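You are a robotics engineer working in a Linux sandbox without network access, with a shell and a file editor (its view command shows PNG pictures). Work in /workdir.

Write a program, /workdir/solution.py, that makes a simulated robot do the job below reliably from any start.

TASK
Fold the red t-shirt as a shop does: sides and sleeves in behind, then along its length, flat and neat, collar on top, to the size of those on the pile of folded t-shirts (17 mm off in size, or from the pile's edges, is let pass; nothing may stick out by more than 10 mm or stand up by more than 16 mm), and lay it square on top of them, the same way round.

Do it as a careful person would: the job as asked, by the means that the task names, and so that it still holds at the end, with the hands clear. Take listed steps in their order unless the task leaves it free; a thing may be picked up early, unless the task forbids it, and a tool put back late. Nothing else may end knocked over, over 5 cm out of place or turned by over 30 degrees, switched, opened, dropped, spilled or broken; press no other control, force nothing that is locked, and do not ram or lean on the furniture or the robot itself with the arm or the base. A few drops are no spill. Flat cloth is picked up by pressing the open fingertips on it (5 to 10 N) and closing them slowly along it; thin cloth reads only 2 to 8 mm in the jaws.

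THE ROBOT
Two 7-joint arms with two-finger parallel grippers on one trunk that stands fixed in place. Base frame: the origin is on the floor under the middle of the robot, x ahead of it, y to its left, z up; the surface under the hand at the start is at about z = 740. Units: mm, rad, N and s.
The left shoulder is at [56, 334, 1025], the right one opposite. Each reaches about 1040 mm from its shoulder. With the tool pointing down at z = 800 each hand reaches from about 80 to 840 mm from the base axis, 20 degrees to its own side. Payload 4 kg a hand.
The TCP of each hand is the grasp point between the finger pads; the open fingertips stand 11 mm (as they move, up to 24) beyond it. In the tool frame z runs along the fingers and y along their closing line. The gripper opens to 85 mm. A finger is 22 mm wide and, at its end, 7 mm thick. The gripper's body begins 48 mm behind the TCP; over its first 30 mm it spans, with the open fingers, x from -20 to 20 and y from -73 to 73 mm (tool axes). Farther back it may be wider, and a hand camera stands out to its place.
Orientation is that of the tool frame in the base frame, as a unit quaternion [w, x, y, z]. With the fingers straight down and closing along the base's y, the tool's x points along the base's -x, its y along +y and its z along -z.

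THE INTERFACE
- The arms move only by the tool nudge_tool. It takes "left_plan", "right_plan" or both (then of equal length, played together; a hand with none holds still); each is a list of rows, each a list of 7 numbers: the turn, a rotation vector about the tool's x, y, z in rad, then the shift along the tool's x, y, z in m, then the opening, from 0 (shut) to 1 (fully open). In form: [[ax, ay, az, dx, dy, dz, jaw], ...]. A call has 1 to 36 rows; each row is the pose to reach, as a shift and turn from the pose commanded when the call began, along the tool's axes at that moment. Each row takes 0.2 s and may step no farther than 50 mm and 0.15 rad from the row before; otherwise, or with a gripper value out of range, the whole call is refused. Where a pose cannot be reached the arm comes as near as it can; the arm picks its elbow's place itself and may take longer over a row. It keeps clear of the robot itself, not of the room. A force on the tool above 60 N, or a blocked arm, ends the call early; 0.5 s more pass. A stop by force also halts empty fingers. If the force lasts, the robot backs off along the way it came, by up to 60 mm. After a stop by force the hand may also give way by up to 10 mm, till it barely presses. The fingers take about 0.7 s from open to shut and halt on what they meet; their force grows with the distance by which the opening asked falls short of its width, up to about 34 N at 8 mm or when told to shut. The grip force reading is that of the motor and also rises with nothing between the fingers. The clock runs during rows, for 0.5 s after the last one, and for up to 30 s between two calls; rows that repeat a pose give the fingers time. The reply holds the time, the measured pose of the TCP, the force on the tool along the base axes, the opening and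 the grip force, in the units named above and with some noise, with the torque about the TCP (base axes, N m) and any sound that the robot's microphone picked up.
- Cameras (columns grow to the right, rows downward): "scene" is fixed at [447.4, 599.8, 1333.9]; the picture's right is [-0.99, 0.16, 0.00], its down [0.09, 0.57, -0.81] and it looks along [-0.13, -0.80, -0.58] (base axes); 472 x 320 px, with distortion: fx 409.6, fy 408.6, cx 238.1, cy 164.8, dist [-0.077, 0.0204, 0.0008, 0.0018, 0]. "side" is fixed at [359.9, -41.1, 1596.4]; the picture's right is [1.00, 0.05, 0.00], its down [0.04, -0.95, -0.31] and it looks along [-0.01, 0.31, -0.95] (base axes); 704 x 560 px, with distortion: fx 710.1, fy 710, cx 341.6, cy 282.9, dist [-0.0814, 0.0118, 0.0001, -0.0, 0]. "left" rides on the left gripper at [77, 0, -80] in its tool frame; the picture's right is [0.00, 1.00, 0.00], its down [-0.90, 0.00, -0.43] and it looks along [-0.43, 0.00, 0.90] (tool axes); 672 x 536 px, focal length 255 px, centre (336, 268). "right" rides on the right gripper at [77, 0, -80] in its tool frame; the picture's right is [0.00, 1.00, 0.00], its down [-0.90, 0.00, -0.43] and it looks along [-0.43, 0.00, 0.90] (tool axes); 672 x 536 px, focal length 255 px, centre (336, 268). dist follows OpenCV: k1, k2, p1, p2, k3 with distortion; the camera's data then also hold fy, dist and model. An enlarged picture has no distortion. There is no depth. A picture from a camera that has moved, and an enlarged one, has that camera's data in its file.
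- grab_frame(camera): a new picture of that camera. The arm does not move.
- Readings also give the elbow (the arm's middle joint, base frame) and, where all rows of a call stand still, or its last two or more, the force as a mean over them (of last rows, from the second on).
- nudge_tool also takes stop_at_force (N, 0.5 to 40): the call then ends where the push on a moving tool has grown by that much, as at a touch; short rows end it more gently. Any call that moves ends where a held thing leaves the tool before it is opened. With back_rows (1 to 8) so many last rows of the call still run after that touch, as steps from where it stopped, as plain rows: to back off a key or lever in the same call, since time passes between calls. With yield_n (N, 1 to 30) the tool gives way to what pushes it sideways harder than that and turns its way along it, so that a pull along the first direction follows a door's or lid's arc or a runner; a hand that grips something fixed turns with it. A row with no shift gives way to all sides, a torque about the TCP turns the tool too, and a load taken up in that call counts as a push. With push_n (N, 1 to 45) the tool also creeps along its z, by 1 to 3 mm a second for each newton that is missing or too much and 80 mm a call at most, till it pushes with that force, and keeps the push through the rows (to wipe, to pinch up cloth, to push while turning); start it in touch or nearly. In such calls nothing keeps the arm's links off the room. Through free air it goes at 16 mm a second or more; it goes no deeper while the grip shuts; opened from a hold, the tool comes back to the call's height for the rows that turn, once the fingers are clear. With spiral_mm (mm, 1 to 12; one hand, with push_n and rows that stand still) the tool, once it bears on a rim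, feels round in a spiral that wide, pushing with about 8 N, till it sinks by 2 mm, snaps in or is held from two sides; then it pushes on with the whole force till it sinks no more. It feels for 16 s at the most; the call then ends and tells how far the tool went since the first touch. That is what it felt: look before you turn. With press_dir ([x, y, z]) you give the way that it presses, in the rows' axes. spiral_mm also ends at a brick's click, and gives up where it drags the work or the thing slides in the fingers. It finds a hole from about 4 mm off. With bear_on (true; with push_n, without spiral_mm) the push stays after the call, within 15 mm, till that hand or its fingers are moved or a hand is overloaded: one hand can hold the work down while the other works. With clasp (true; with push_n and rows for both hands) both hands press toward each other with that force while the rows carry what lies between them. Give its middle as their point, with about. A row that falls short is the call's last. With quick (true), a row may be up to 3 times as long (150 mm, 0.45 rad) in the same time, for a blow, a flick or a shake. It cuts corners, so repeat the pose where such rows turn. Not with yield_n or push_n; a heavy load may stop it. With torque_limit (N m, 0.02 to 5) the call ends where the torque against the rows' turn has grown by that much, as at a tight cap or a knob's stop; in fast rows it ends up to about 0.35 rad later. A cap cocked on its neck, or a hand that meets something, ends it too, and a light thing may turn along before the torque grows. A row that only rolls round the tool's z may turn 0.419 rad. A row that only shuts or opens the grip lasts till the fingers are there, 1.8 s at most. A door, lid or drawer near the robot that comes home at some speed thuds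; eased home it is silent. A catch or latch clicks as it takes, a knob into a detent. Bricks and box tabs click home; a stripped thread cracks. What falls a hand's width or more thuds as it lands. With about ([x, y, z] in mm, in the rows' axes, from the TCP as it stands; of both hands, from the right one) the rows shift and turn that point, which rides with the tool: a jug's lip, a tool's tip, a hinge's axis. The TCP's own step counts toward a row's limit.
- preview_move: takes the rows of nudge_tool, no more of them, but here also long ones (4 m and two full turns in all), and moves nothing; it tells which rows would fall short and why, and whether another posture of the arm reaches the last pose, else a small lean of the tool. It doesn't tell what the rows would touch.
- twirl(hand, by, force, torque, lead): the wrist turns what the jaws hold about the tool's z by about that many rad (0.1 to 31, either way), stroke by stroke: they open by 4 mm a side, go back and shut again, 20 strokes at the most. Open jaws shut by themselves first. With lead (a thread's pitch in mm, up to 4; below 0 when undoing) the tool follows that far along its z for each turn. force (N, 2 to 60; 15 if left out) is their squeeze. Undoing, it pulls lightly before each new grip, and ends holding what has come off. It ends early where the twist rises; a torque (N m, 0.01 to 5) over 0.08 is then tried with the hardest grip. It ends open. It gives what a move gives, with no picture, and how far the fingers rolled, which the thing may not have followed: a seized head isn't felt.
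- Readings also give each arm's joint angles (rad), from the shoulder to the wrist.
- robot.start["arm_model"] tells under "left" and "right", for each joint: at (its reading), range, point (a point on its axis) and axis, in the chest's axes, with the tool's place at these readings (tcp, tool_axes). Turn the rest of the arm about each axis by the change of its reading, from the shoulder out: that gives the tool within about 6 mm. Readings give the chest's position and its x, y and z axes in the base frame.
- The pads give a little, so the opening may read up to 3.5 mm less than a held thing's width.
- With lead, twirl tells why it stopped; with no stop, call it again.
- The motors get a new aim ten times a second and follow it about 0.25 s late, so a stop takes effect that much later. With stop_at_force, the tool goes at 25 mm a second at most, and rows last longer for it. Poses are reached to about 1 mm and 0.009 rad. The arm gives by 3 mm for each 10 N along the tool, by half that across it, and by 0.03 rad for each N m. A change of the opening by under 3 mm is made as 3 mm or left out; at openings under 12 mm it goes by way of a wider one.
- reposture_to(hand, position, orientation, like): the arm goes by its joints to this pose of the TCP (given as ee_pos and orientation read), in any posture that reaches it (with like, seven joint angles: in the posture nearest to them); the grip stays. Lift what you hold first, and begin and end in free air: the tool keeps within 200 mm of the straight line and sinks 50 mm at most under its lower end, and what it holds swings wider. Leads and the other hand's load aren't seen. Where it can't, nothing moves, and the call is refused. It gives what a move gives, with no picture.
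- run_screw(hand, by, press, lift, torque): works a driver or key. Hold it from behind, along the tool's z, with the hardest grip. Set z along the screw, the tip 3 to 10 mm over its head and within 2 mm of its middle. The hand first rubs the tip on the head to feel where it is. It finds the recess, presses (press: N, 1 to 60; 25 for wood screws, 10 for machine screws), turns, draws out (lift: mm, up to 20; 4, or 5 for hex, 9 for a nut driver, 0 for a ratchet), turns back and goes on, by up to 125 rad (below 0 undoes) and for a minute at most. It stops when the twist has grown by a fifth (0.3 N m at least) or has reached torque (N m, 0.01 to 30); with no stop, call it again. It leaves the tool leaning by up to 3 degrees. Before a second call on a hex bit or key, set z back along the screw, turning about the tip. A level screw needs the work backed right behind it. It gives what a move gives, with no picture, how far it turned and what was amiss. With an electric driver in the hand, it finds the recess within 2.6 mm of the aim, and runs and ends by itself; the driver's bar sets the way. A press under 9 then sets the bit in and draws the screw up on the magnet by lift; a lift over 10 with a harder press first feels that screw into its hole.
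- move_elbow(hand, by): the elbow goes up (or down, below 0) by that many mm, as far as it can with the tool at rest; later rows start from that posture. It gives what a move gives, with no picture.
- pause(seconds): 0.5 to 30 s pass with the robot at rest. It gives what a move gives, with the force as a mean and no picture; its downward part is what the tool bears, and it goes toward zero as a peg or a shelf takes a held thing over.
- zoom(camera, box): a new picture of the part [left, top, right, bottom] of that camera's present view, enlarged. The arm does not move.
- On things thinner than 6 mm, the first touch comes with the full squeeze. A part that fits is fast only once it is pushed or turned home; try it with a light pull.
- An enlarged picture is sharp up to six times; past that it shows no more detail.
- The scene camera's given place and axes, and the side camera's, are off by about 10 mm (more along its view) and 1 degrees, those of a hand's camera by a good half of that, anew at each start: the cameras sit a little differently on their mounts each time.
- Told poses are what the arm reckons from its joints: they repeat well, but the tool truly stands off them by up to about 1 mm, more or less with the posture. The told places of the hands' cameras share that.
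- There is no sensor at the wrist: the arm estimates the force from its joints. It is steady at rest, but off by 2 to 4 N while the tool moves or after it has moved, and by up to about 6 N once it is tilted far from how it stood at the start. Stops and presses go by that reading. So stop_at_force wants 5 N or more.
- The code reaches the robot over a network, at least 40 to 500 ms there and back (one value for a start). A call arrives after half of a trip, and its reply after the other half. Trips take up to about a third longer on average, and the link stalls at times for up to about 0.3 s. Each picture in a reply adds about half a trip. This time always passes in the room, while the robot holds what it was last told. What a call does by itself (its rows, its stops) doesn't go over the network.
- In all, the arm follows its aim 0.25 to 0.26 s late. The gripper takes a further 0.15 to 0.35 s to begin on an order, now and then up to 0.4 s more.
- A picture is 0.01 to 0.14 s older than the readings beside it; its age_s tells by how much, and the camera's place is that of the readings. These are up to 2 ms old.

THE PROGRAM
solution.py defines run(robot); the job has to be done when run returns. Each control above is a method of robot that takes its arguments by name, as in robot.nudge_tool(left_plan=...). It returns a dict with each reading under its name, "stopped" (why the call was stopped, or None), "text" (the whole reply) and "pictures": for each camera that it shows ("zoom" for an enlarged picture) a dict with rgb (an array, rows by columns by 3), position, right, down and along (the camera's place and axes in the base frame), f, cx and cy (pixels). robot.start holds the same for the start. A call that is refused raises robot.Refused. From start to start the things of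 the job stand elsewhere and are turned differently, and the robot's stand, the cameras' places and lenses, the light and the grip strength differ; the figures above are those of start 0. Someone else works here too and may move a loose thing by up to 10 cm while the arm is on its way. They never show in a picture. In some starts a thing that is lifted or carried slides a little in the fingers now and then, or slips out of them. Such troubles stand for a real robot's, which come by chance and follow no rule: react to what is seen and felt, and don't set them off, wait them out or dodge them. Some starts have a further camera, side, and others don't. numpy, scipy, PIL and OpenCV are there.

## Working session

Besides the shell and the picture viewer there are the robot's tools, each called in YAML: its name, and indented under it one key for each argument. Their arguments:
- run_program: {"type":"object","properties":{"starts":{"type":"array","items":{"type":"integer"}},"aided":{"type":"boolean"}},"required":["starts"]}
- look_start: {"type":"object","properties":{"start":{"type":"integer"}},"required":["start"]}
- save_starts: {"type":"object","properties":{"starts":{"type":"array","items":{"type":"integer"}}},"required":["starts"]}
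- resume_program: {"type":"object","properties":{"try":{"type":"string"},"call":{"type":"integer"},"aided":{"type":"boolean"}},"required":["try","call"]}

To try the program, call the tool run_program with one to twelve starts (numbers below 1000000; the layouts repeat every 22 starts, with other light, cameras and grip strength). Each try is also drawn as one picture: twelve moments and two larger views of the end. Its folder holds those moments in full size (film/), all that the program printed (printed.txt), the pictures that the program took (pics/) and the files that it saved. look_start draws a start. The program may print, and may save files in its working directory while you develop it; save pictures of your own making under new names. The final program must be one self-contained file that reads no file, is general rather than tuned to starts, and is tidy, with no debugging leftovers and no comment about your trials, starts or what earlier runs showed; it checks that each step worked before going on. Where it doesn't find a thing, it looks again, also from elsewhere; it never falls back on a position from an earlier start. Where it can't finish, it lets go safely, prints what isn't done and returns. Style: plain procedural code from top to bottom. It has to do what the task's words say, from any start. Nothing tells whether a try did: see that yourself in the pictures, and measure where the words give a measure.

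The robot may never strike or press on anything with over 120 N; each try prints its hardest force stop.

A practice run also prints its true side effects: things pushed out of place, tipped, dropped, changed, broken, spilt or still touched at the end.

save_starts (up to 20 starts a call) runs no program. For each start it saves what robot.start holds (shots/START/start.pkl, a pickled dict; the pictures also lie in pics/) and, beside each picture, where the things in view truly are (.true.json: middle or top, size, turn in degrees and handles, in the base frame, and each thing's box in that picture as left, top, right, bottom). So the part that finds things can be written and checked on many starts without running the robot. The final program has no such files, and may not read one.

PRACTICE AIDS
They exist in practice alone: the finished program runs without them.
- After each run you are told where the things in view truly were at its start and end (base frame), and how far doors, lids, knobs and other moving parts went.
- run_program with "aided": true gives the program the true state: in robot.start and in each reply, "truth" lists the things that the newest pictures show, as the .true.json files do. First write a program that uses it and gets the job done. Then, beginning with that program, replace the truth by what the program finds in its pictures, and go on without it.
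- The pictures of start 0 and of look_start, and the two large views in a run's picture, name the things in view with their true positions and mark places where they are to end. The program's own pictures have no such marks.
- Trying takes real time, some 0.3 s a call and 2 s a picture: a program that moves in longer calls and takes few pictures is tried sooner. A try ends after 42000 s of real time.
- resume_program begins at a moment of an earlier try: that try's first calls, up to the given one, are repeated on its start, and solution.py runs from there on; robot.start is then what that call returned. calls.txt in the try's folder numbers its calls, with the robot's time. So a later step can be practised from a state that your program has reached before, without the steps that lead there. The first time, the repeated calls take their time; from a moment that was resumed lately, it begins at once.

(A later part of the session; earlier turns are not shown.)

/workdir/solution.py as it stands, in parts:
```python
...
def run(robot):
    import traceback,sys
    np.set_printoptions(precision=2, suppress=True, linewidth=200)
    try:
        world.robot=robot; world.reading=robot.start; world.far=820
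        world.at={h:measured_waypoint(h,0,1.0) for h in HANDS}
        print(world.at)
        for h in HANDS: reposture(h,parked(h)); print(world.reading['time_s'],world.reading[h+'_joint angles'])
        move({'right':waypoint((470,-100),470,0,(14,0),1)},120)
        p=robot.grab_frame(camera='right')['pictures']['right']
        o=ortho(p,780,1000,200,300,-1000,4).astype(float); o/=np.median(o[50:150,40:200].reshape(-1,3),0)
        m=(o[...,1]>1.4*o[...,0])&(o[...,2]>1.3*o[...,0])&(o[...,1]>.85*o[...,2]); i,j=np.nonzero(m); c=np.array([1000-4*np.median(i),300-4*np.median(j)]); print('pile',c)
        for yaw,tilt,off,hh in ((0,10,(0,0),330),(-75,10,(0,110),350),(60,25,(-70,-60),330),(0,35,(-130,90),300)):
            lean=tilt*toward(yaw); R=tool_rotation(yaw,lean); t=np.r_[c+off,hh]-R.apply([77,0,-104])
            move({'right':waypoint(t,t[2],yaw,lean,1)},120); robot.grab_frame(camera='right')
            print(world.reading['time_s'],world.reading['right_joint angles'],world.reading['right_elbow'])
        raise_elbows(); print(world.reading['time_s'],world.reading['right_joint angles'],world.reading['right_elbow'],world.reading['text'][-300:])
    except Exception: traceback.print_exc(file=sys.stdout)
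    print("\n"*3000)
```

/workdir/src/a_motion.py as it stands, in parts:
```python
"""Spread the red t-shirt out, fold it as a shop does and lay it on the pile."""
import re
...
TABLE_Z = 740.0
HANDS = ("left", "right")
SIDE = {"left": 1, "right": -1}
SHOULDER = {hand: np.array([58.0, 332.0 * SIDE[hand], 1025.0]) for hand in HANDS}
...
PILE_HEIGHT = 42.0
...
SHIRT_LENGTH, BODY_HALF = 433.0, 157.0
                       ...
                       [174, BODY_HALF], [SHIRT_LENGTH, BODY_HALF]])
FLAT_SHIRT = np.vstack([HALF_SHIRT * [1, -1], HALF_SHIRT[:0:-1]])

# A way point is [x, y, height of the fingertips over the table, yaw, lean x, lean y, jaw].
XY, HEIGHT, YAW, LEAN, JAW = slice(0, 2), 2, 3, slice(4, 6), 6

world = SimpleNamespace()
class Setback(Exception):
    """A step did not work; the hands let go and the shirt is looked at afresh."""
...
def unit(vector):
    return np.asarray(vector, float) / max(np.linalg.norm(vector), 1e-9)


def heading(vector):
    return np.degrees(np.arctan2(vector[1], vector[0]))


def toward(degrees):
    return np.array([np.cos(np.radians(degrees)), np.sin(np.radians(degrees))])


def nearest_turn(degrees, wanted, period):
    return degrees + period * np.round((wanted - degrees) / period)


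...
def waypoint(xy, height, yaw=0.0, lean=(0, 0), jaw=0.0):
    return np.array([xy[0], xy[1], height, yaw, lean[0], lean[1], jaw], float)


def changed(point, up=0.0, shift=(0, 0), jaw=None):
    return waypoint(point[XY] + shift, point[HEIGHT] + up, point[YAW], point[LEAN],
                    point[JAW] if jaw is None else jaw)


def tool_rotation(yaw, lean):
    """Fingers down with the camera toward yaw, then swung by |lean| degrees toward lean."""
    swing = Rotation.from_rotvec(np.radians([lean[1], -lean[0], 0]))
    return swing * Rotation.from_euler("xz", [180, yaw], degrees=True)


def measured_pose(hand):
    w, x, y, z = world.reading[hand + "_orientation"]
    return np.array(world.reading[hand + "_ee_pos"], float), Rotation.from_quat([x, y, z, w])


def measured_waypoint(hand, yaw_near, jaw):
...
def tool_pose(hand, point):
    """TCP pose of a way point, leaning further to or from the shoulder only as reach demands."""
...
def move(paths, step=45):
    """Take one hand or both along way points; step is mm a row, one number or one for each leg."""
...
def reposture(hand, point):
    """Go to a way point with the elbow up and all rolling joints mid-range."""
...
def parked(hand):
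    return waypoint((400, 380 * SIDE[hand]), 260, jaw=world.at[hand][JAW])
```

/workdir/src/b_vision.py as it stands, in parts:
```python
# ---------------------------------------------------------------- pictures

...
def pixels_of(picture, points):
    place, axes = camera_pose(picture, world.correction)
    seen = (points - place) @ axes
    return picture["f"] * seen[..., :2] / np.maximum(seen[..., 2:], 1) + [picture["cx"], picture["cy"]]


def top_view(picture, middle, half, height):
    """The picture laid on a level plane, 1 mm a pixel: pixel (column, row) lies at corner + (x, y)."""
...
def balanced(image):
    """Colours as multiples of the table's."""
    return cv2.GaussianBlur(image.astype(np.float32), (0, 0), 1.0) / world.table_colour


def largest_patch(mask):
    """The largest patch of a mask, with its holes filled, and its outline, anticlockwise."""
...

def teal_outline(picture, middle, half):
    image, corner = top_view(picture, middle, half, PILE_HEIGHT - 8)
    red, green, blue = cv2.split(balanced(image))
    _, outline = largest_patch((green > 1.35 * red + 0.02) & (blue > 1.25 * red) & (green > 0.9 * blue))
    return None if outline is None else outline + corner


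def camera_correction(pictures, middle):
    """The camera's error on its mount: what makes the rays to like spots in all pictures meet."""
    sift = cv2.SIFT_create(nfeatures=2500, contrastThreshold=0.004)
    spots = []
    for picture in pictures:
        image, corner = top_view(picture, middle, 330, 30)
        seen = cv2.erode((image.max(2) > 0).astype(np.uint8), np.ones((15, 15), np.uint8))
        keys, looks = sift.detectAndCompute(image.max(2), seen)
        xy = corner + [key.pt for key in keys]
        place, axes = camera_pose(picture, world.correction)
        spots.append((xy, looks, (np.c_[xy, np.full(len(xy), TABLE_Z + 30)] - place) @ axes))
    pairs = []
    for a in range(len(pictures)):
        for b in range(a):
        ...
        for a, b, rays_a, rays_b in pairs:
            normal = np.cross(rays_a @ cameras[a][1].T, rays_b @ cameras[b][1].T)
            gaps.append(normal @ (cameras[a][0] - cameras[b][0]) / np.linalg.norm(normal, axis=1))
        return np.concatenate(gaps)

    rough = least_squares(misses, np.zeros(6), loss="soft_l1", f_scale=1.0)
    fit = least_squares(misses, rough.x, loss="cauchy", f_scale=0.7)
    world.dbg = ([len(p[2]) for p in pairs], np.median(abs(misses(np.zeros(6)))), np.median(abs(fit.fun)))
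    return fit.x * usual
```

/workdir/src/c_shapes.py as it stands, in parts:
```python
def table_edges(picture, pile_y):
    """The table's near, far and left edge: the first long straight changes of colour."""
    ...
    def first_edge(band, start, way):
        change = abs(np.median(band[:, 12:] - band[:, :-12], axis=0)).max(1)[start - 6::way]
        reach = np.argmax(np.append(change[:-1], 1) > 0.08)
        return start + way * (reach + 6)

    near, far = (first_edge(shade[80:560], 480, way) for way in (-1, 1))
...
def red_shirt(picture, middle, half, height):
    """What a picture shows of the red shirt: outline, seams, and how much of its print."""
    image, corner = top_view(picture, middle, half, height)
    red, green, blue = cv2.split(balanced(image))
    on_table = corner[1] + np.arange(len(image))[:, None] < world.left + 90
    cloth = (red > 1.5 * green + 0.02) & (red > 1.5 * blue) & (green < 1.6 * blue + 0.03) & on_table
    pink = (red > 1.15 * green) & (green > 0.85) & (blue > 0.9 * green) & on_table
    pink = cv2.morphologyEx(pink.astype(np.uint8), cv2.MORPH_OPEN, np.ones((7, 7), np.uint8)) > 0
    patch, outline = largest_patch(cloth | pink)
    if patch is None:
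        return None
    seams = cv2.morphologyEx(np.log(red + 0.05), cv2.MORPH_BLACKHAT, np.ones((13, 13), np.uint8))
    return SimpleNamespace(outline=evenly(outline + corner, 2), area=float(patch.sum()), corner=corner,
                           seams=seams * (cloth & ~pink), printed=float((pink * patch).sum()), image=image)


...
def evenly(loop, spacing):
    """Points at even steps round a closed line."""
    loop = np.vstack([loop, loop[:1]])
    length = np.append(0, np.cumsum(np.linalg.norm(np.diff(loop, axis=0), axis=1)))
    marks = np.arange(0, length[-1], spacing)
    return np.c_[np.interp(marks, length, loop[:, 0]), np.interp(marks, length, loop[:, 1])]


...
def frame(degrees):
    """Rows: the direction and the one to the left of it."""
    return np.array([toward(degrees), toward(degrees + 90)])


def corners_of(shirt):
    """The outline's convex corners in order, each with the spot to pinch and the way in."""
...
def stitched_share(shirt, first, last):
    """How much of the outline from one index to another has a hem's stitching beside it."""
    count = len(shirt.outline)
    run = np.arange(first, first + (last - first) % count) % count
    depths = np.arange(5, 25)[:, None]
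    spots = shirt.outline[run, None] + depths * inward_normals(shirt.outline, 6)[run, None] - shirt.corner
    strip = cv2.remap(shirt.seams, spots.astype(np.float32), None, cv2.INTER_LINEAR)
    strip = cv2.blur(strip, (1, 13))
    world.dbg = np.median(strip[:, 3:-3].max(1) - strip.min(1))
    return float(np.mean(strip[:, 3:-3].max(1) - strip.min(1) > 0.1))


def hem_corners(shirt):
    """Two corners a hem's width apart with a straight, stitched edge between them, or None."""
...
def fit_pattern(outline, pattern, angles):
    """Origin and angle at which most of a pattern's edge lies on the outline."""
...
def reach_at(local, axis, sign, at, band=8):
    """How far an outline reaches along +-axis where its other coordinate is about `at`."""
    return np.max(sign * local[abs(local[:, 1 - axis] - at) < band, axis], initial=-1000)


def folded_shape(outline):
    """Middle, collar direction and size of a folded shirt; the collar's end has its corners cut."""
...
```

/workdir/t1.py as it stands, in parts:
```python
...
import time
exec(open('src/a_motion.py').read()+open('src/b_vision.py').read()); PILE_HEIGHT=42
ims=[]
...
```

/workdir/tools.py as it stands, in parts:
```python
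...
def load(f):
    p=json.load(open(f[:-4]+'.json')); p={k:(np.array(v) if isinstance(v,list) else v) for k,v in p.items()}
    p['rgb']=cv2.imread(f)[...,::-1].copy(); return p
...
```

View /workdir/tmp/m.jpg

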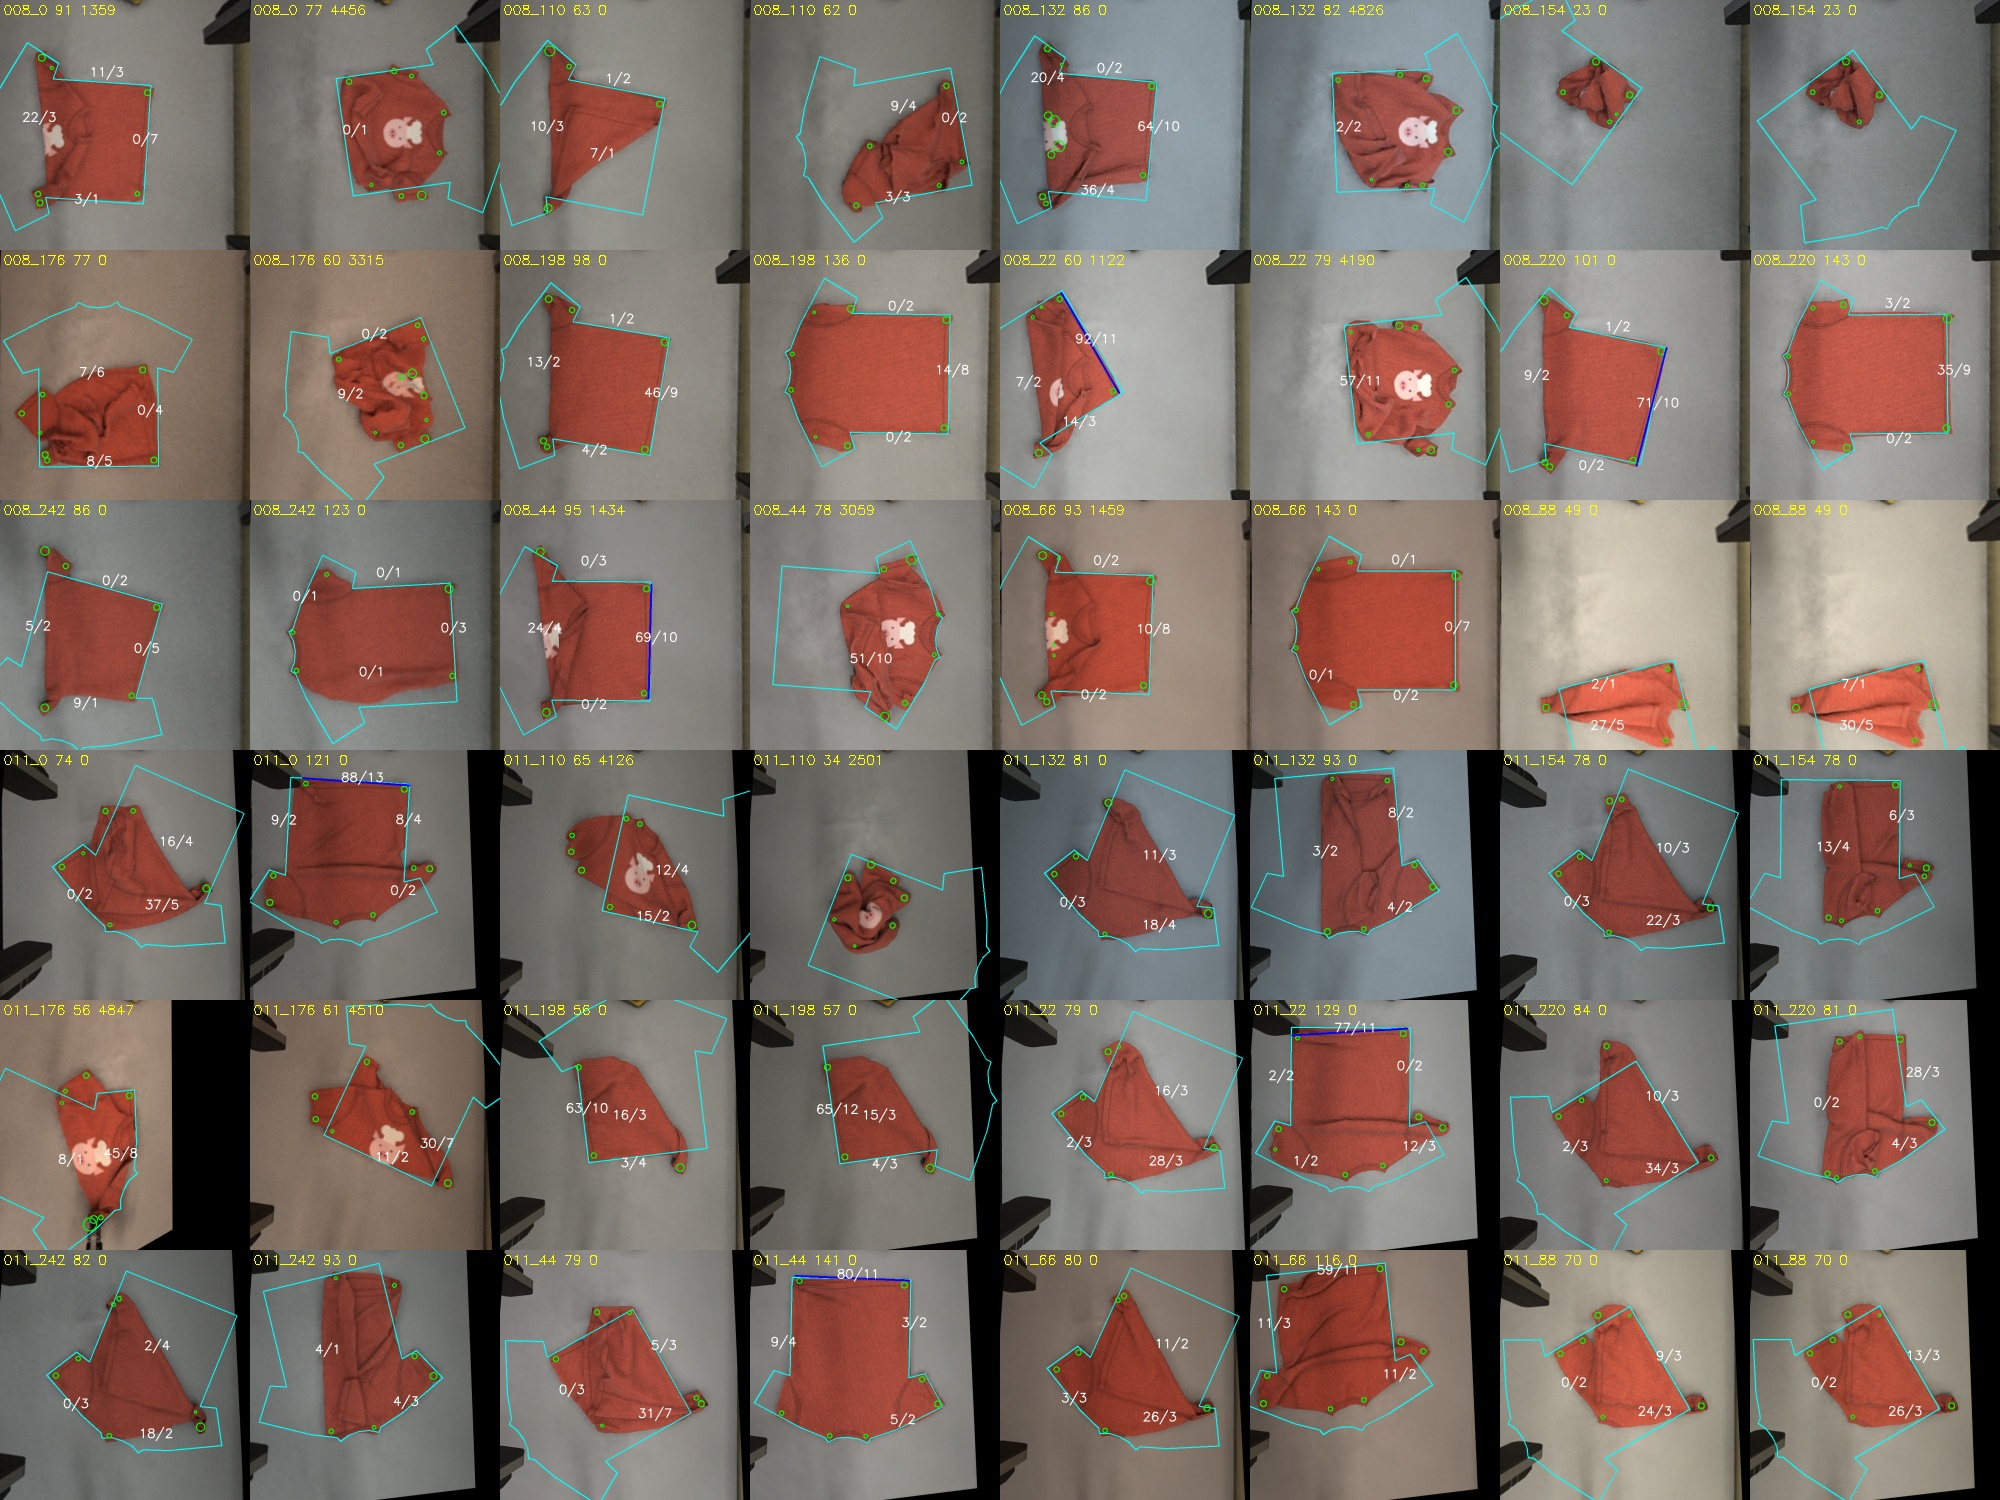

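```bash
cd /workdir && python3 - <<'E'
import pickle
s=pickle.load(open('shots/0/start.pkl','rb'))
m=s['arm_model']['left']; print([j['range'] for j in m['joints']] if 'joints' in m else m)
s=open('src/c_shapes.py').read()
s=s.replace("""        reach = np.argmax(np.append(change[:-1], 1) > 0.08)
        return start + way * (reach + 6)
""","""        reach = np.argmax(np.append(change[:-1], 1) > 0.08)
        return start + way * (reach + np.argmax(change[reach:reach + 30]))
""")
s=s.replace("""    pink = (red > 1.15 * green) & (green > 0.85) & (blue > 0.9 * green) & on_table
""","""    pink = (red > 1.12 * green) & (green > 0.85) & (red > 1.15) & (blue > 0.85 * green) & on_table
""").replace("strip.min(1) > 0.1))","strip.min(1) > 0.065))")
open('src/c_shapes.py','w').write(s)
s=open('src/b_vision.py').read()
s=s.replace("""    return fit.x * usual
""","""    return fit.x * usual if len(fit.fun) > 60 and np.median(abs(fit.fun)) < 1.2 else None
""")
open('src/b_vision.py','w').write(s)
E
cat > src/d_look.py <<'E'
# ---------------------------------------------------------------- looking

def viewpoint(camera_xy, camera_height, yaw, tilt):
    """The right hand's way point that brings its camera to a place."""
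    lean = tilt * toward(yaw)
    tip = np.array([*camera_xy, camera_height]) - tool_rotation(yaw, lean).apply([77, 0, -104])
    return waypoint(tip, tip[2], yaw, lean, 1.0)


def close_up(middle, half, height):
    """An enlarged picture of a level square from where the right hand is."""
    position, rotation = measured_pose("right")
    right, down, along = rotation.apply([[0, 1, 0], [-0.902, 0, -0.4315], [-0.4315, 0, 0.902]])
    camera = dict(world.robot.start["pictures"]["right"], position=position + rotation.apply([77, 0, -80]),
                  right=right, down=down, along=along)
    square = np.array([[middle[0] + a * half, middle[1] + b * half, TABLE_Z + height]
                       for a in (-1, 1) for b in (-1, 1)])
    pixels = np.clip(pixels_of(camera, square), 0, camera["rgb"].shape[1::-1]).astype(int)
    world.reading = {**world.reading, **world.robot.zoom(camera="right", box=np.r_[pixels.min(0), pixels.max(0)].tolist())}
    return world.reading["pictures"]["zoom"]


def look_down(middle, half, height=0.0):
    """Bring the right hand's camera over a square, the left hand aside unless it holds, and take it."""
    camera_height = np.clip(height + 2 * half, 360, 560)
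    camera_xy = np.minimum(middle, (540 + (560 - camera_height) / 2, -20 + (560 - camera_height) / 2))
    view = viewpoint(camera_xy, camera_height, 0, 10 + 0.6 * heading((camera_height, middle[0] - camera_xy[0])))
    goals = {"right": view} if holds("left") else {"right": view, "left": parked("left")}
    paths = {}
    for hand, goal in goals.items():
        risen = changed(world.at[hand], up=max(0, 130 - world.at[hand][HEIGHT]))
        paths[hand] = [risen, risen + (goal - risen) * (0.7 if hand == "left" else 0.3), goal]
    move(paths, 120)
    for hand, goal in goals.items():
        joints = world.reading[hand + "_joint angles"]
        if abs(joints[2]) + abs(joints[4]) > 1.0 or joints[5] < 0:
            reposture(hand, goal)
    return close_up(middle, half, height)


def search_places(middle):
    """Where to look for a thing: where it should be, twice, then all along the table."""
    return [middle, middle] + [np.array([540, y]) for y in (-150, -550, 200)]


def find(outline_in, middle, half, height, name):
    """Look until a thing is seen whole, and give what outline_in(picture, middle, half) made of it."""
    for place in search_places(middle):
        for _ in range(3):
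            thing = outline_in(look_down(place, half, height), place, half)
            if thing is None:
                break
            if abs(thing.outline - place).max() < half - 4:
                return thing
            place, half = (thing.outline.min(0) + thing.outline.max(0)) / 2, min(half + 50, 340)
        half = 340
    raise Setback(f"{name} can't be found")


def find_shirt(middle, half=320, height=3.0):
    return find(lambda *view: red_shirt(*view, height), middle, half, height, "the red shirt")


def find_pile(middle):
    """Find the pile, and choose the place beside it where the shirt is folded."""
    world.pile = find(pile_in, middle, 170, PILE_HEIGHT, "the pile")
    clear_of_pile = world.pile.outline[:, 1].max() + 60 + SHIRT_LENGTH / 2
    world.place = np.array([max(530, world.near + 235),
                            min(max(20, clear_of_pile), world.left - 35 - SHIRT_LENGTH / 2)])


def survey():
    """Take up the working posture, calibrate the hand camera, and find the table and the pile."""
    for hand in HANDS:
        reposture(hand, parked(hand))
    middle = find(pile_in, np.array([540, -400]), 340, PILE_HEIGHT, "the pile").middle
    for _ in range(3):
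        pictures = []
        for offset, height, yaw, tilt in (((0, 0), 330, 0, 10), ((-20, 120), 350, -75, 15),
                                          ((-70, -70), 330, 60, 25), ((-130, 60), 300, 0, 35)):
            move({"right": viewpoint(middle + offset, height, yaw, tilt)}, 120)
            pictures.append(close_up(middle, 150, PILE_HEIGHT))
        correction = camera_correction(pictures, middle)
        if correction is not None:
            break
    else:
        raise Setback("the hand camera can't be calibrated")
    world.correction = correction
    move({"right": viewpoint((500, min(middle[1] + 400, 0)), 570, 0, 21)}, 120)
    overview = world.robot.grab_frame(camera="right")["pictures"]["right"]
    world.near, world.far, world.left = table_edges(overview, middle[1])
    find_pile(middle)


E
cat > src/e_cloth.py <<'E'
# ---------------------------------------------------------------- handling cloth

def holds(hand):
    return world.at[hand][JAW] == 0 and world.reading[hand + "_gripper_width"] > 0.5


def both(pairs):
    """A list of {hand: way point} as {hand: list of way points}."""
    return {hand: [pair[hand] for pair in pairs] for hand in pairs[0]}


def abreast(middle, height, across, span, lean=(0, 0), spread=0.0):
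    """Both hands `span` apart, the left toward `across`, each turned as it took hold."""
    return {hand: waypoint(middle + SIDE[hand] * span / 2 * toward(across), height, across + world.grip_yaw[hand],
                           np.subtract(lean, SIDE[hand] * spread * toward(across))) for hand in HANDS}


def pinch(spots, inward):
    """Press the open fingertips on the cloth and shut them; after a miss, once more farther in."""
    move({hand: [changed(spot, 150), changed(spot, 60)] for hand, spot in spots.items()}, 110)
    for _ in range(2):
        paths = {}
        for hand, spot in spots.items():
            width_rise, closing_rise = abs(tool_pose(hand, spot)[1].as_matrix()[2, :2])
            low = changed(spot, 1 + 9 * width_rise + (3 + 25 * spot[JAW]) * closing_rise)
            paths[hand] = [changed(low, 14), low, low, changed(low, jaw=0)]
        move(paths, [45, 7.5, 7.5, 7.5])
        spots = {hand: changed(spot, -1, 6 * inward[hand]) for hand, spot in spots.items() if not holds(hand)}
        if not spots:
            return
        move({hand: [changed(spot, 25, jaw=0), changed(spot, 25), changed(spot, 25)] for hand, spot in spots.items()})
    raise Setback("the cloth wasn't caught")


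def pinch_abreast(left_xy, right_xy, inward, across_after, jaw=0.4, height=0.0, spread=0.0):
    """Pinch two spots on an edge, jaws closing across the edge; gives the hands' middle, line and span."""
    middle, span = (left_xy + right_xy) / 2, np.linalg.norm(left_xy - right_xy)
    across = nearest_turn(heading(left_xy - right_xy), 90, 360)
    world.grip_yaw = {hand: nearest_turn(0, -30 * SIDE[hand] - (across + across_after) / 2, 180) for hand in HANDS}
    spots = abreast(middle, height, across, span, spread=spread)
    pinch({hand: changed(spot, jaw=jaw) for hand, spot in spots.items()}, dict.fromkeys(HANDS, inward))
    return middle, across, span


def carry(paths, step=45):
    move(paths, step)
    if not all(holds(hand) for hand in paths):
        raise Setback("the cloth slipped out")


def release(hands=HANDS, jaw=0.3):
    """Open the jaws and draw back along the fingers."""
    paths = {}
    for hand in hands:
        opened = changed(world.at[hand], jaw=jaw)
        back = -tool_pose(hand, opened)[1].apply([0, 0, 1])
        paths[hand] = [opened] + [changed(opened, way * back[2], way * back[:2]) for way in (12, 30, 70)]
    move(paths)


def let_go():
    """Bring whatever still hangs from the hands down on the free part of the table, and open them."""
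    holding = [hand for hand in HANDS if holds(hand)]
    for hand in set(HANDS) - set(holding):
        opened = changed(world.at[hand], jaw=max(world.at[hand][JAW], 0.4))
        move({hand: [opened, changed(opened, max(0, 150 - opened[HEIGHT])), changed(parked(hand), jaw=0.4)]}, 90)
    if holding:
        shift = world.place - np.mean([world.at[hand][XY] for hand in holding], axis=0)
        over = {hand: changed(world.at[hand], shift=shift) for hand in holding}
        move({hand: [point, changed(point, 50 - point[HEIGHT])] for hand, point in over.items()})
        release(holding, 0.5)


# ---------------------------------------------------------------- spreading the shirt out

def corner_spot(hand, corner):
    yaw = nearest_turn(heading(corner.inward) + 90, heading(corner.spot - SHOULDER[hand][:2]), 180)
    return waypoint(corner.spot, 0, yaw, jaw=0.4)


def within_reach(corners):
    """The corners that lie where a hand can be set down on the table."""
    pile = world.pile.outline.astype(np.float32)
    return [corner for corner in corners
            if world.near + 10 < corner.spot[0] < min(world.far - 45, 900) and corner.spot[1] < world.left - 10
            and cv2.pointPolygonTest(pile, tuple(corner.spot), True) < -45]


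def lay_toward_robot():
    """Lift what both hands hold till it hangs free, and lay it down trailing behind them."""
    span = np.linalg.norm(world.at["left"][XY] - world.at["right"][XY])
    across = nearest_turn(heading(world.at["left"][XY] - world.at["right"][XY]), 90, 360)
    middle = (world.at["left"][XY] + world.at["right"][XY]) / 2
    world.grip_yaw = {hand: world.at[hand][YAW] - across for hand in HANDS}
    end = np.array([max(world.near + 40, 320), min(world.place[1] + 30, world.left - 40 - span / 2)])
    start = np.array([min(world.far - 110, 810), end[1]])
    carry(both([abreast(middle, 150, across, span), abreast((middle + start) / 2, 400, (across + 90) / 2, span),
                abreast(start, 420, 90, span), abreast(start, 420, 90, span), abreast(start, 400, 90, span),
                abreast(end, 15, 90, span)]), 60)
    release(jaw=0.45)


def draw_out(shirt):
    """Draw the shirt out by one corner, take its farthest corner too, and lay it down spread."""
    corners = within_reach(corners_of(shirt))
    if not corners:
        raise Setback("no corner of the shirt lies within reach")
    first = max(corners, key=lambda corner: corner.turn / 300 + max(
        stitched_share(shirt, corner.index - 30, corner.index - 4),
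        stitched_share(shirt, corner.index + 4, corner.index + 30)))
    move({"right": changed(parked("right"), shift=(0, min(0, first.spot[1])))}, 120)
    pinch({"left": corner_spot("left", first)}, {"left": first.inward})
    end = np.array([world.place[0] - 30, world.place[1] + 260])
    start, yaw = end - (0, 430), world.at["left"][YAW]
    carry({"left": [waypoint(shirt.outline.mean(0), 250, yaw), waypoint(start, 480), waypoint(start, 480),
                    waypoint(start, 440), waypoint(end, 25)]})
    corners = within_reach(corners_of(find_shirt(end - (0, 240))))
    second = max(corners, key=lambda corner: np.linalg.norm(corner.tip - end) + 0.3 * corner.turn, default=None)
    if second is None or np.linalg.norm(second.spot - end) < 220:
        raise Setback("the shirt didn't draw out")
    pinch({"right": corner_spot("right", second)}, {"right": second.inward})
    lay_toward_robot()


def spread_by_corners(shirt, last_held):
    """Take two sharp corners far apart, not both those held last, and lay the shirt down from them."""
    corners = within_reach(corners_of(shirt))
    fresh = [corner for corner in corners if all(np.linalg.norm(corner.tip - xy) > 90 for xy in last_held)]
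    pairs = [(a, b) for a in fresh for b in corners if np.linalg.norm(a.spot - b.spot) > 230]
    if not pairs:
        draw_out(shirt)
        return
    pair = max(pairs, key=lambda ab: np.linalg.norm(ab[0].tip - ab[1].tip) + 2 * sum(min(c.turn, 85) for c in ab))
    taken = dict(zip(HANDS, sorted(pair, key=lambda corner: -corner.spot @ toward(80))))
    pinch({hand: corner_spot(hand, taken[hand]) for hand in HANDS}, {hand: taken[hand].inward for hand in HANDS})
    lay_toward_robot()


def lay_by_hem(hem, face_up):
    """Hang the shirt up by its hem and lay it across the table, hem to the right, face down if it can be."""
    along = unit(hem[1].tip - hem[0].tip)
    inward = toward(heading(along) + 90)
    spots = [hem[1].tip + 13 * inward - 15 * along, hem[0].tip + 13 * inward + 15 * along]
    if face_up:
        spots.reverse()
    if unit(spots[0] - spots[1])[1] < -0.4:
        spots.reverse()
    middle, across, span = pinch_abreast(*spots, inward, LAY_ANGLE + 90)
    way, final = toward(LAY_ANGLE), LAY_ANGLE + 90
    taut = max(span, min(span + 20, 2 * BODY_HALF - 30))
    end = world.place + (SHIRT_LENGTH / 2 - 18) * way
    start, turning = end - 460 * way, np.array([500, world.place[1]])
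    path = [abreast(middle + 40 * inward, 160, across, span)]
    path += [abreast(turning, 460, angle, span) for angle in np.linspace(across, final, 2 + int(abs(across - final) / 20))]
    path += [abreast(start, height, final, taut) for height in (455, 450, 445, 440, 435)]
    path += [abreast(end - 45 * way, 30, final, taut, -15 * way), abreast(end, 7, final, taut, -20 * way)]
    carry(both(path))
    release(jaw=0.35)


def flat_pose(shirt, angles=range(0, 360, 6)):
    """Fit the flat shirt's pattern; adds its origin, its axes and the outline in those axes."""
    shirt.origin, shirt.angle = fit_pattern(shirt.outline, FLAT_SHIRT, angles)
    shirt.axes = frame(shirt.angle)
    shirt.local = (shirt.outline - shirt.origin) @ shirt.axes.T
    return shirt


def edges_in_place(shirt):
    """Whether the pattern's shoulders, and its body with the roots of the sleeves, lie on the outline."""
    edge = evenly(FLAT_SHIRT, 6)
    gaps = cKDTree(shirt.local).query(edge)[0]
    shoulders = gaps[(edge[:, 0] < 100) & (abs(edge[:, 1]) < 150)]
    sleeves = min(reach_at(shirt.local, 1, sign, SLEEVE_LEVEL) for sign in (1, -1))
    body = gaps[edge[:, 0] > 215]
    return shoulders.max() < 14, body.max() < 22 and np.percentile(body, 85) < 9 and sleeves > BODY_HALF + 20


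def spread_out():
    """Work on the shirt till it lies flat, face down and across the table."""
    last_held, since_drawn_out, hem_laid = [], 0, False
    for _ in range(14):
        try:
            shirt = flat_pose(find_shirt(world.place + (20, 0)))
            shoulders_flat, body_flat = edges_in_place(shirt)
            flat, face_up = shoulders_flat and body_flat, shirt.printed > 2800
            off_place = np.linalg.norm(shirt.origin + SHIRT_LENGTH / 2 * shirt.axes[0] - world.place)
            if flat and shirt.printed < 500 and abs(shirt.angle - LAY_ANGLE) < 15 and off_place < 50:
                return shirt
            hem = hem_corners(shirt)
            take_hem = hem is not None and len(within_reach(hem)) == 2 and (flat or not hem_laid)
            since_drawn_out, hem_laid = since_drawn_out + 1, take_hem
            if take_hem:
                lay_by_hem(hem, face_up)
            elif shoulders_flat and since_drawn_out < 7:
                spots = sorted(shirt.origin + np.array([[66, 160], [66, -160]]) @ shirt.axes, key=lambda xy: -xy @ toward(70))
                pinch_abreast(*spots, shirt.axes[0], 90)
                lay_toward_robot()
            elif shirt.area > 52000 and since_drawn_out < 4:
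                spread_by_corners(shirt, last_held)
            else:
                draw_out(shirt)
                since_drawn_out = 0
            last_held = [world.at[hand][XY] for hand in HANDS]
        except Setback as setback:
            print("Taking hold anew:", setback)
            let_go()
            last_held, hem_laid = [], False
    raise Setback("the shirt doesn't come to lie flat")


# ---------------------------------------------------------------- folding

def fold_over(travels, way, height, end_lean):
    """Swing the pinched edge over in an arc, each hand by its travel, and let it fall flat."""
    paths = {}
    for hand, travel in travels.items():
        start = world.at[hand]
        paths[hand] = [waypoint(start[XY] + travel * (1 - np.cos(np.pi * share)) / 2 * way,
                                start[HEIGHT] + 0.36 * travel * np.sin(np.pi * share) + height * share,
                                start[YAW], start[LEAN] - end_lean * share * way)
                       for share in (*np.linspace(0, 1, 13)[1:], 1)]
    carry(paths)
    release()


def fold_side(shirt, sign, creases):
    """Fold a side with its sleeve onto the back; creases: how far out the fold lies at sleeve and hem."""
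    inward = -sign * shirt.axes[1]
    levels = {"left": SLEEVE_LEVEL, "right": reach_at(shirt.local, 0, 1, sign * (BODY_HALF - 20)) - 20}
    spots, travels = {}, {}
    for hand, crease in zip(HANDS, creases):
        out = reach_at(shirt.local, 1, sign, levels[hand], 3) - 11
        yaw = nearest_turn(shirt.angle, 90 * SIDE[hand], 180)
        spots[hand] = waypoint(shirt.origin + np.array([levels[hand], sign * out]) @ shirt.axes, 0, yaw, jaw=0.37)
        travels[hand] = 2 * (out - crease - FOLD_ALLOWANCE[hand])
    pinch(spots, dict.fromkeys(HANDS, inward))
    fold_over(travels, inward, 12, 35)


def fold_sides(shirt):
    """Fold both sides in, the second to the pile's width from the first; gives the strip."""
    widths = np.array([world.pile.size[1], world.pile.size[1] - 6])
    fold_side(shirt, 1, widths / 2)
    shirt = flat_pose(find_shirt(world.place, 280, 6), shirt.angle + np.arange(-12, 13, 3))
    first = np.array([reach_at(shirt.local, 1, 1, level) for level in (SLEEVE_LEVEL, SHIRT_LENGTH - 30)])
    world.log("first", first)
    if abs(first - widths / 2).max() > 22:
        raise Setback("the first side isn't folded straight")
    fold_side(shirt, -1, widths - first)
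    strip = find_shirt(world.place, 260, 8)
    strip.local = (strip.outline - shirt.origin) @ shirt.axes.T
    levels = np.arange(50, 411, 20)
    sides = np.array([[reach_at(strip.local, 1, sign, level) for level in levels] for sign in (1, -1)])
    world.log("sides", sides[:, ::2].round(), sides.sum(0)[::2].round())
    if abs(sides.sum(0) - world.pile.size[1]).max() > 30:
        raise Setback("the sides aren't folded to the pile's width")
    slope, offset = np.polyfit(levels, (sides[0] - sides[1]) / 2, 1)
    strip.origin, strip.axes = shirt.origin + offset * shirt.axes[1], frame(shirt.angle + np.degrees(slope))
    strip.local = (strip.outline - strip.origin) @ strip.axes.T
    return strip


def fold_length(strip):
    """Fold the hem up toward the collar; gives the packet, still face down."""
    edges = [sign * (reach_at(strip.local, 1, sign, SHIRT_LENGTH - 25) - 17) for sign in (1, -1)]
    level = np.mean([reach_at(strip.local, 0, 1, edge) for edge in edges]) - 13
    crease = strip.local[:, 0].min() + world.pile.size[0] - CREASE_SHIFT
    pinch_abreast(*(strip.origin + np.array([level, edge]) @ strip.axes for edge in edges), -strip.axes[0],
                  LAY_ANGLE + 90, spread=6)
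    fold_over(dict.fromkeys(HANDS, 2 * (level - crease - 18)), -strip.axes[0], 20, 25)
    packet = folded_shape(find_shirt(strip.origin + crease / 2 * strip.axes[0], 190, 14).outline)
    world.log("packet", packet.middle, packet.angle, packet.size)
    if abs(packet.size + (CREASE_SHIFT, 0) - world.pile.size).max() > 35:
        raise Setback("the folded shirt hasn't the pile's size")
    return packet, -strip.axes[0]


# ---------------------------------------------------------------- laying it on the pile

def lay_on_pile(packet, collar_way):
    """Lift the packet by the corners of its fold and lay it on the pile, which turns it face up."""
    find_pile(world.pile.middle)
    pile = world.pile
    axes = frame(nearest_turn(packet.angle, heading(collar_way), 90))
    local = (packet.outline - packet.middle) @ axes.T
    edges = [sign * (reach_at(local, 1, sign, local[:, 0].min() + 25) - 17) for sign in (-1, 1)]
    spots = [packet.middle + np.array([10 - reach_at(local, 0, -1, edge), edge]) @ axes for edge in edges]
    way, final = toward(pile.angle), pile.angle + 90
    middle, across, span = pinch_abreast(*spots, axes[0], final, jaw=0.5, height=2, spread=5)
    end = pile.middle - (pile.size[0] / 2 - 13) * way
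    path = [abreast(middle + ahead * axes[0], height, across, span, spread=5) for ahead, height in ((30, 100), (80, 200), (90, 280))]
    path += [abreast((middle + 90 * axes[0]) * (1 - share) + (end + 200 * way) * share, 290,
                     across + (final - across) * share, span, spread=5) for share in np.linspace(0, 1, 9)[1:]]
    path += [abreast(end + ahead * way, height, final, span, lean * way, 5)
             for ahead, height, lean in ((225, 285, 0), (225, 280, 0), (220, 245, 0), (190, 212, 0), (90, 135, 5), (20, 75, 15), (0, 52, 20))]
    carry(both(path), 35)
    release(jaw=0.45)


def lies_square():
    laid = folded_shape(find_shirt(world.pile.middle, 170, PILE_HEIGHT + 10).outline)
    local = (laid.outline - world.pile.middle) @ frame(world.pile.angle).T
    world.log("final", local.min(0), local.max(0), laid.angle - world.pile.angle, laid.size)
    return True


def run(robot):
    world.robot, world.reading = robot, robot.start
    world.at = {hand: measured_waypoint(hand, 0, 1.0) for hand in HANDS}
    world.correction, world.far, world.left = np.zeros(6), np.inf, np.inf
    survey()
    for _ in range(1):
        try:
            lay_on_pile(*fold_length(fold_sides(spread_out())))
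            if lies_square():
                break
        except Setback as setback:
            print("Starting over:", setback)
E
python3 - <<'E'
s=open('/workdir/src/a_motion.py').read()
s=s.replace('''
# A way point is''','''SLEEVE_LEVEL = 125.0
LAY_ANGLE = -85.0
FOLD_ALLOWANCE = {"left": 13.0, "right": 17.0}
CREASE_SHIFT = 13.0

# A way point is''',1).replace("HALF_SHIRT[:0:-1]])\n\nSLEEVE","HALF_SHIRT[:0:-1]])\nSLEEVE")
open('/workdir/src/a_motion.py','w').write(s)
s=open('/workdir/src/b_vision.py').read()
s=s.replace('''    """Colours as multiples of the table's."""
    return cv2.GaussianBlur(image.astype(np.float32), (0, 0), 1.0) / world.table_colour
''','''    """Colours as multiples of the grey table's."""
    colours = image[::4, ::4].reshape(-1, 3).astype(np.float32)
    greys = colours[(colours.min(1) > 35) & (colours.max(1) < 1.55 * colours.min(1))]
    table = np.median(greys, axis=0) if len(greys) else np.float32(128)
    return cv2.GaussianBlur(image.astype(np.float32), (0, 0), 1.0) / table
''')
a=s.index('def teal_outline'); b=s.index('def camera_correction')
s=s[:a]+'''def pile_in(picture, middle, half):
    """The shape of the teal shirt on top of the pile, or None."""
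    image, corner = top_view(picture, middle, half, PILE_HEIGHT - 15)
    red, green, blue = cv2.split(balanced(image))
    _, outline = largest_patch((green > 1.35 * red + 0.02) & (blue > 1.25 * red) & (green > 0.9 * blue))
    return None if outline is None else folded_shape(outline + corner)


'''+s[b:]
s=s.replace("top_view(picture, middle, 330, 30)","top_view(picture, middle, 220, 30)")
open('/workdir/src/b_vision.py','w').write(s)
E
cat > dev/hooks.py <<'E'


# ================================================================ dev hooks
import time as _time, sys as _sys, traceback as _tb, pickle as _pk
np.set_printoptions(precision=1, suppress=True, linewidth=200)
_T0=_time.time()
def _log(*a): print('[%s %.0fs r%.0f]'%(getattr(world,'calls',0),world.reading['time_s'],_time.time()-_T0),*[round(x,1) if isinstance(x,float) else (x.round(1).tolist() if isinstance(x,np.ndarray) else x) for x in a])
world.log=_log
class _Spy:
    def __init__(s,r): s._r=r; s.start=r.start; s.Refused=r.Refused; world.calls=0; s.saved={}
    def __getattr__(s,n):
        def f(**k):
            r=getattr(s._r,n)(**k); world.calls+=1
            if n=='nudge_tool':
                ex=[l[:200] for l in r['text'].split('\n') if not l.startswith(('left_','right_','chest','time_s','left joints','right joints'))]
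                if ex: _log('  NOTE',ex,r['left_ee_pos'],r['right_ee_pos'],np.array(r['left_joint angles']),np.array(r['right_joint angles']))
                F=max(np.linalg.norm(r[h+'_ft_force']) for h in HANDS)
                if F>20: _log('  FORCE',r['left_ft_force'],r['right_ft_force'])
            if n=='zoom':
                s.saved[world.calls]={k:v for k,v in vars(world).items() if k not in('robot','reading','log')}; s.saved[world.calls]['at']=dict(world.at)
                _pk.dump(s.saved,open('world.pkl','wb'))
                for t in r.get('truth',[]):
                    if 'red' in t['name'] and hasattr(world,'place'): _log('  truth',np.array(t['own_corners']).astype(int).tolist(),t['neck'],'open',t['lies_open'],'top',t['top_z'],'corners',np.array(t['corners']).astype(int)[:,:2].tolist())
            return r
        return f
def _wrap(name,after=None):
    g=globals()[name]
    def f(*a,**k):
        if after is None: _log(name)
        r=g(*a,**k)
        if after: _log(' ',name,*after(r,*a))
        return r
    globals()[name]=f
for _n in 'draw_out spread_by_corners lay_by_hem fold_side fold_length lay_on_pile'.split(): _wrap(_n)
_wrap('pinch',lambda r,sp,*a:[(h[0],sp[h][:2].round().tolist(),world.reading[h+'_gripper_width'],world.reading[h+'_ft_force'][2]) for h in sp])
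_wrap('camera_correction',lambda r,*a:[world.dbg[0],np.round(world.dbg[1:],2).tolist()])
_wrap('find_pile',lambda r,*a:[world.pile.middle,float(world.pile.angle),world.pile.size,world.place,float(world.near),float(world.far),float(world.left)])
_wrap('edges_in_place',lambda r,s:[bool(r[0]),bool(r[1]),'area',s.area,'print',s.printed,s.origin,float(s.angle),[int(reach_at(s.local,1,g,SLEEVE_LEVEL)) for g in(1,-1)]])
_run=run
def run(robot):
    try: _run(_Spy(robot))
    except Exception: _tb.print_exc(file=_sys.stdout)
    print("\n"*3000)
E
cat > mk.sh <<'E'
#!/bin/bash
cat src/[a-z]_*.py dev/hooks.py ${1:+dev/$1.py} > solution.py; python3 -m py_compile solution.py; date
E
./mk.sh
```

```text
{'at': [-0.71332, 0.61331, -1.73119, 1.57411, 0.60772, 1.65859, 2.15182], 'range': [[-3.05433, 3.05433], [-2.19911, 2.19911], [-3.05433, 3.05433], [0.03491, 2.53073], [-3.05433, 3.05433], [-2.04204, 2.04204], [-3.05433, 3.05433]], 'point': [[60.0, 330.0, -128.4], [56.5, 334.1, 0.0], [143.9, 418.1, 172.0], [230.9, 494.7, 347.7], [340.1, 318.5, 369.9], [397.7, 230.1, 379.4], [397.8, 229.9, 211.9]], 'axis': [[0.0, 0.0, -1.0], [-0.6543, 0.7562, 0.0], [0.4352, 0.3766, 0.8178], [0.715, 0.4074, -0.5682], [0.5457, -0.8332, 0.0892], [0.8365, 0.5479, 0.0008], [0.0015, -0.0009, -1.0]], 'slides': [False, False, False, False, False, False, False], 'tcp': [398.0, 229.7, 69.9], 'tool_axes': [[-1.0, 0.0011, -0.0015], [0.0011, 1.0, -0.0009], [0.0015, -0.0009, -1.0]]}
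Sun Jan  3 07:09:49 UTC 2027
```

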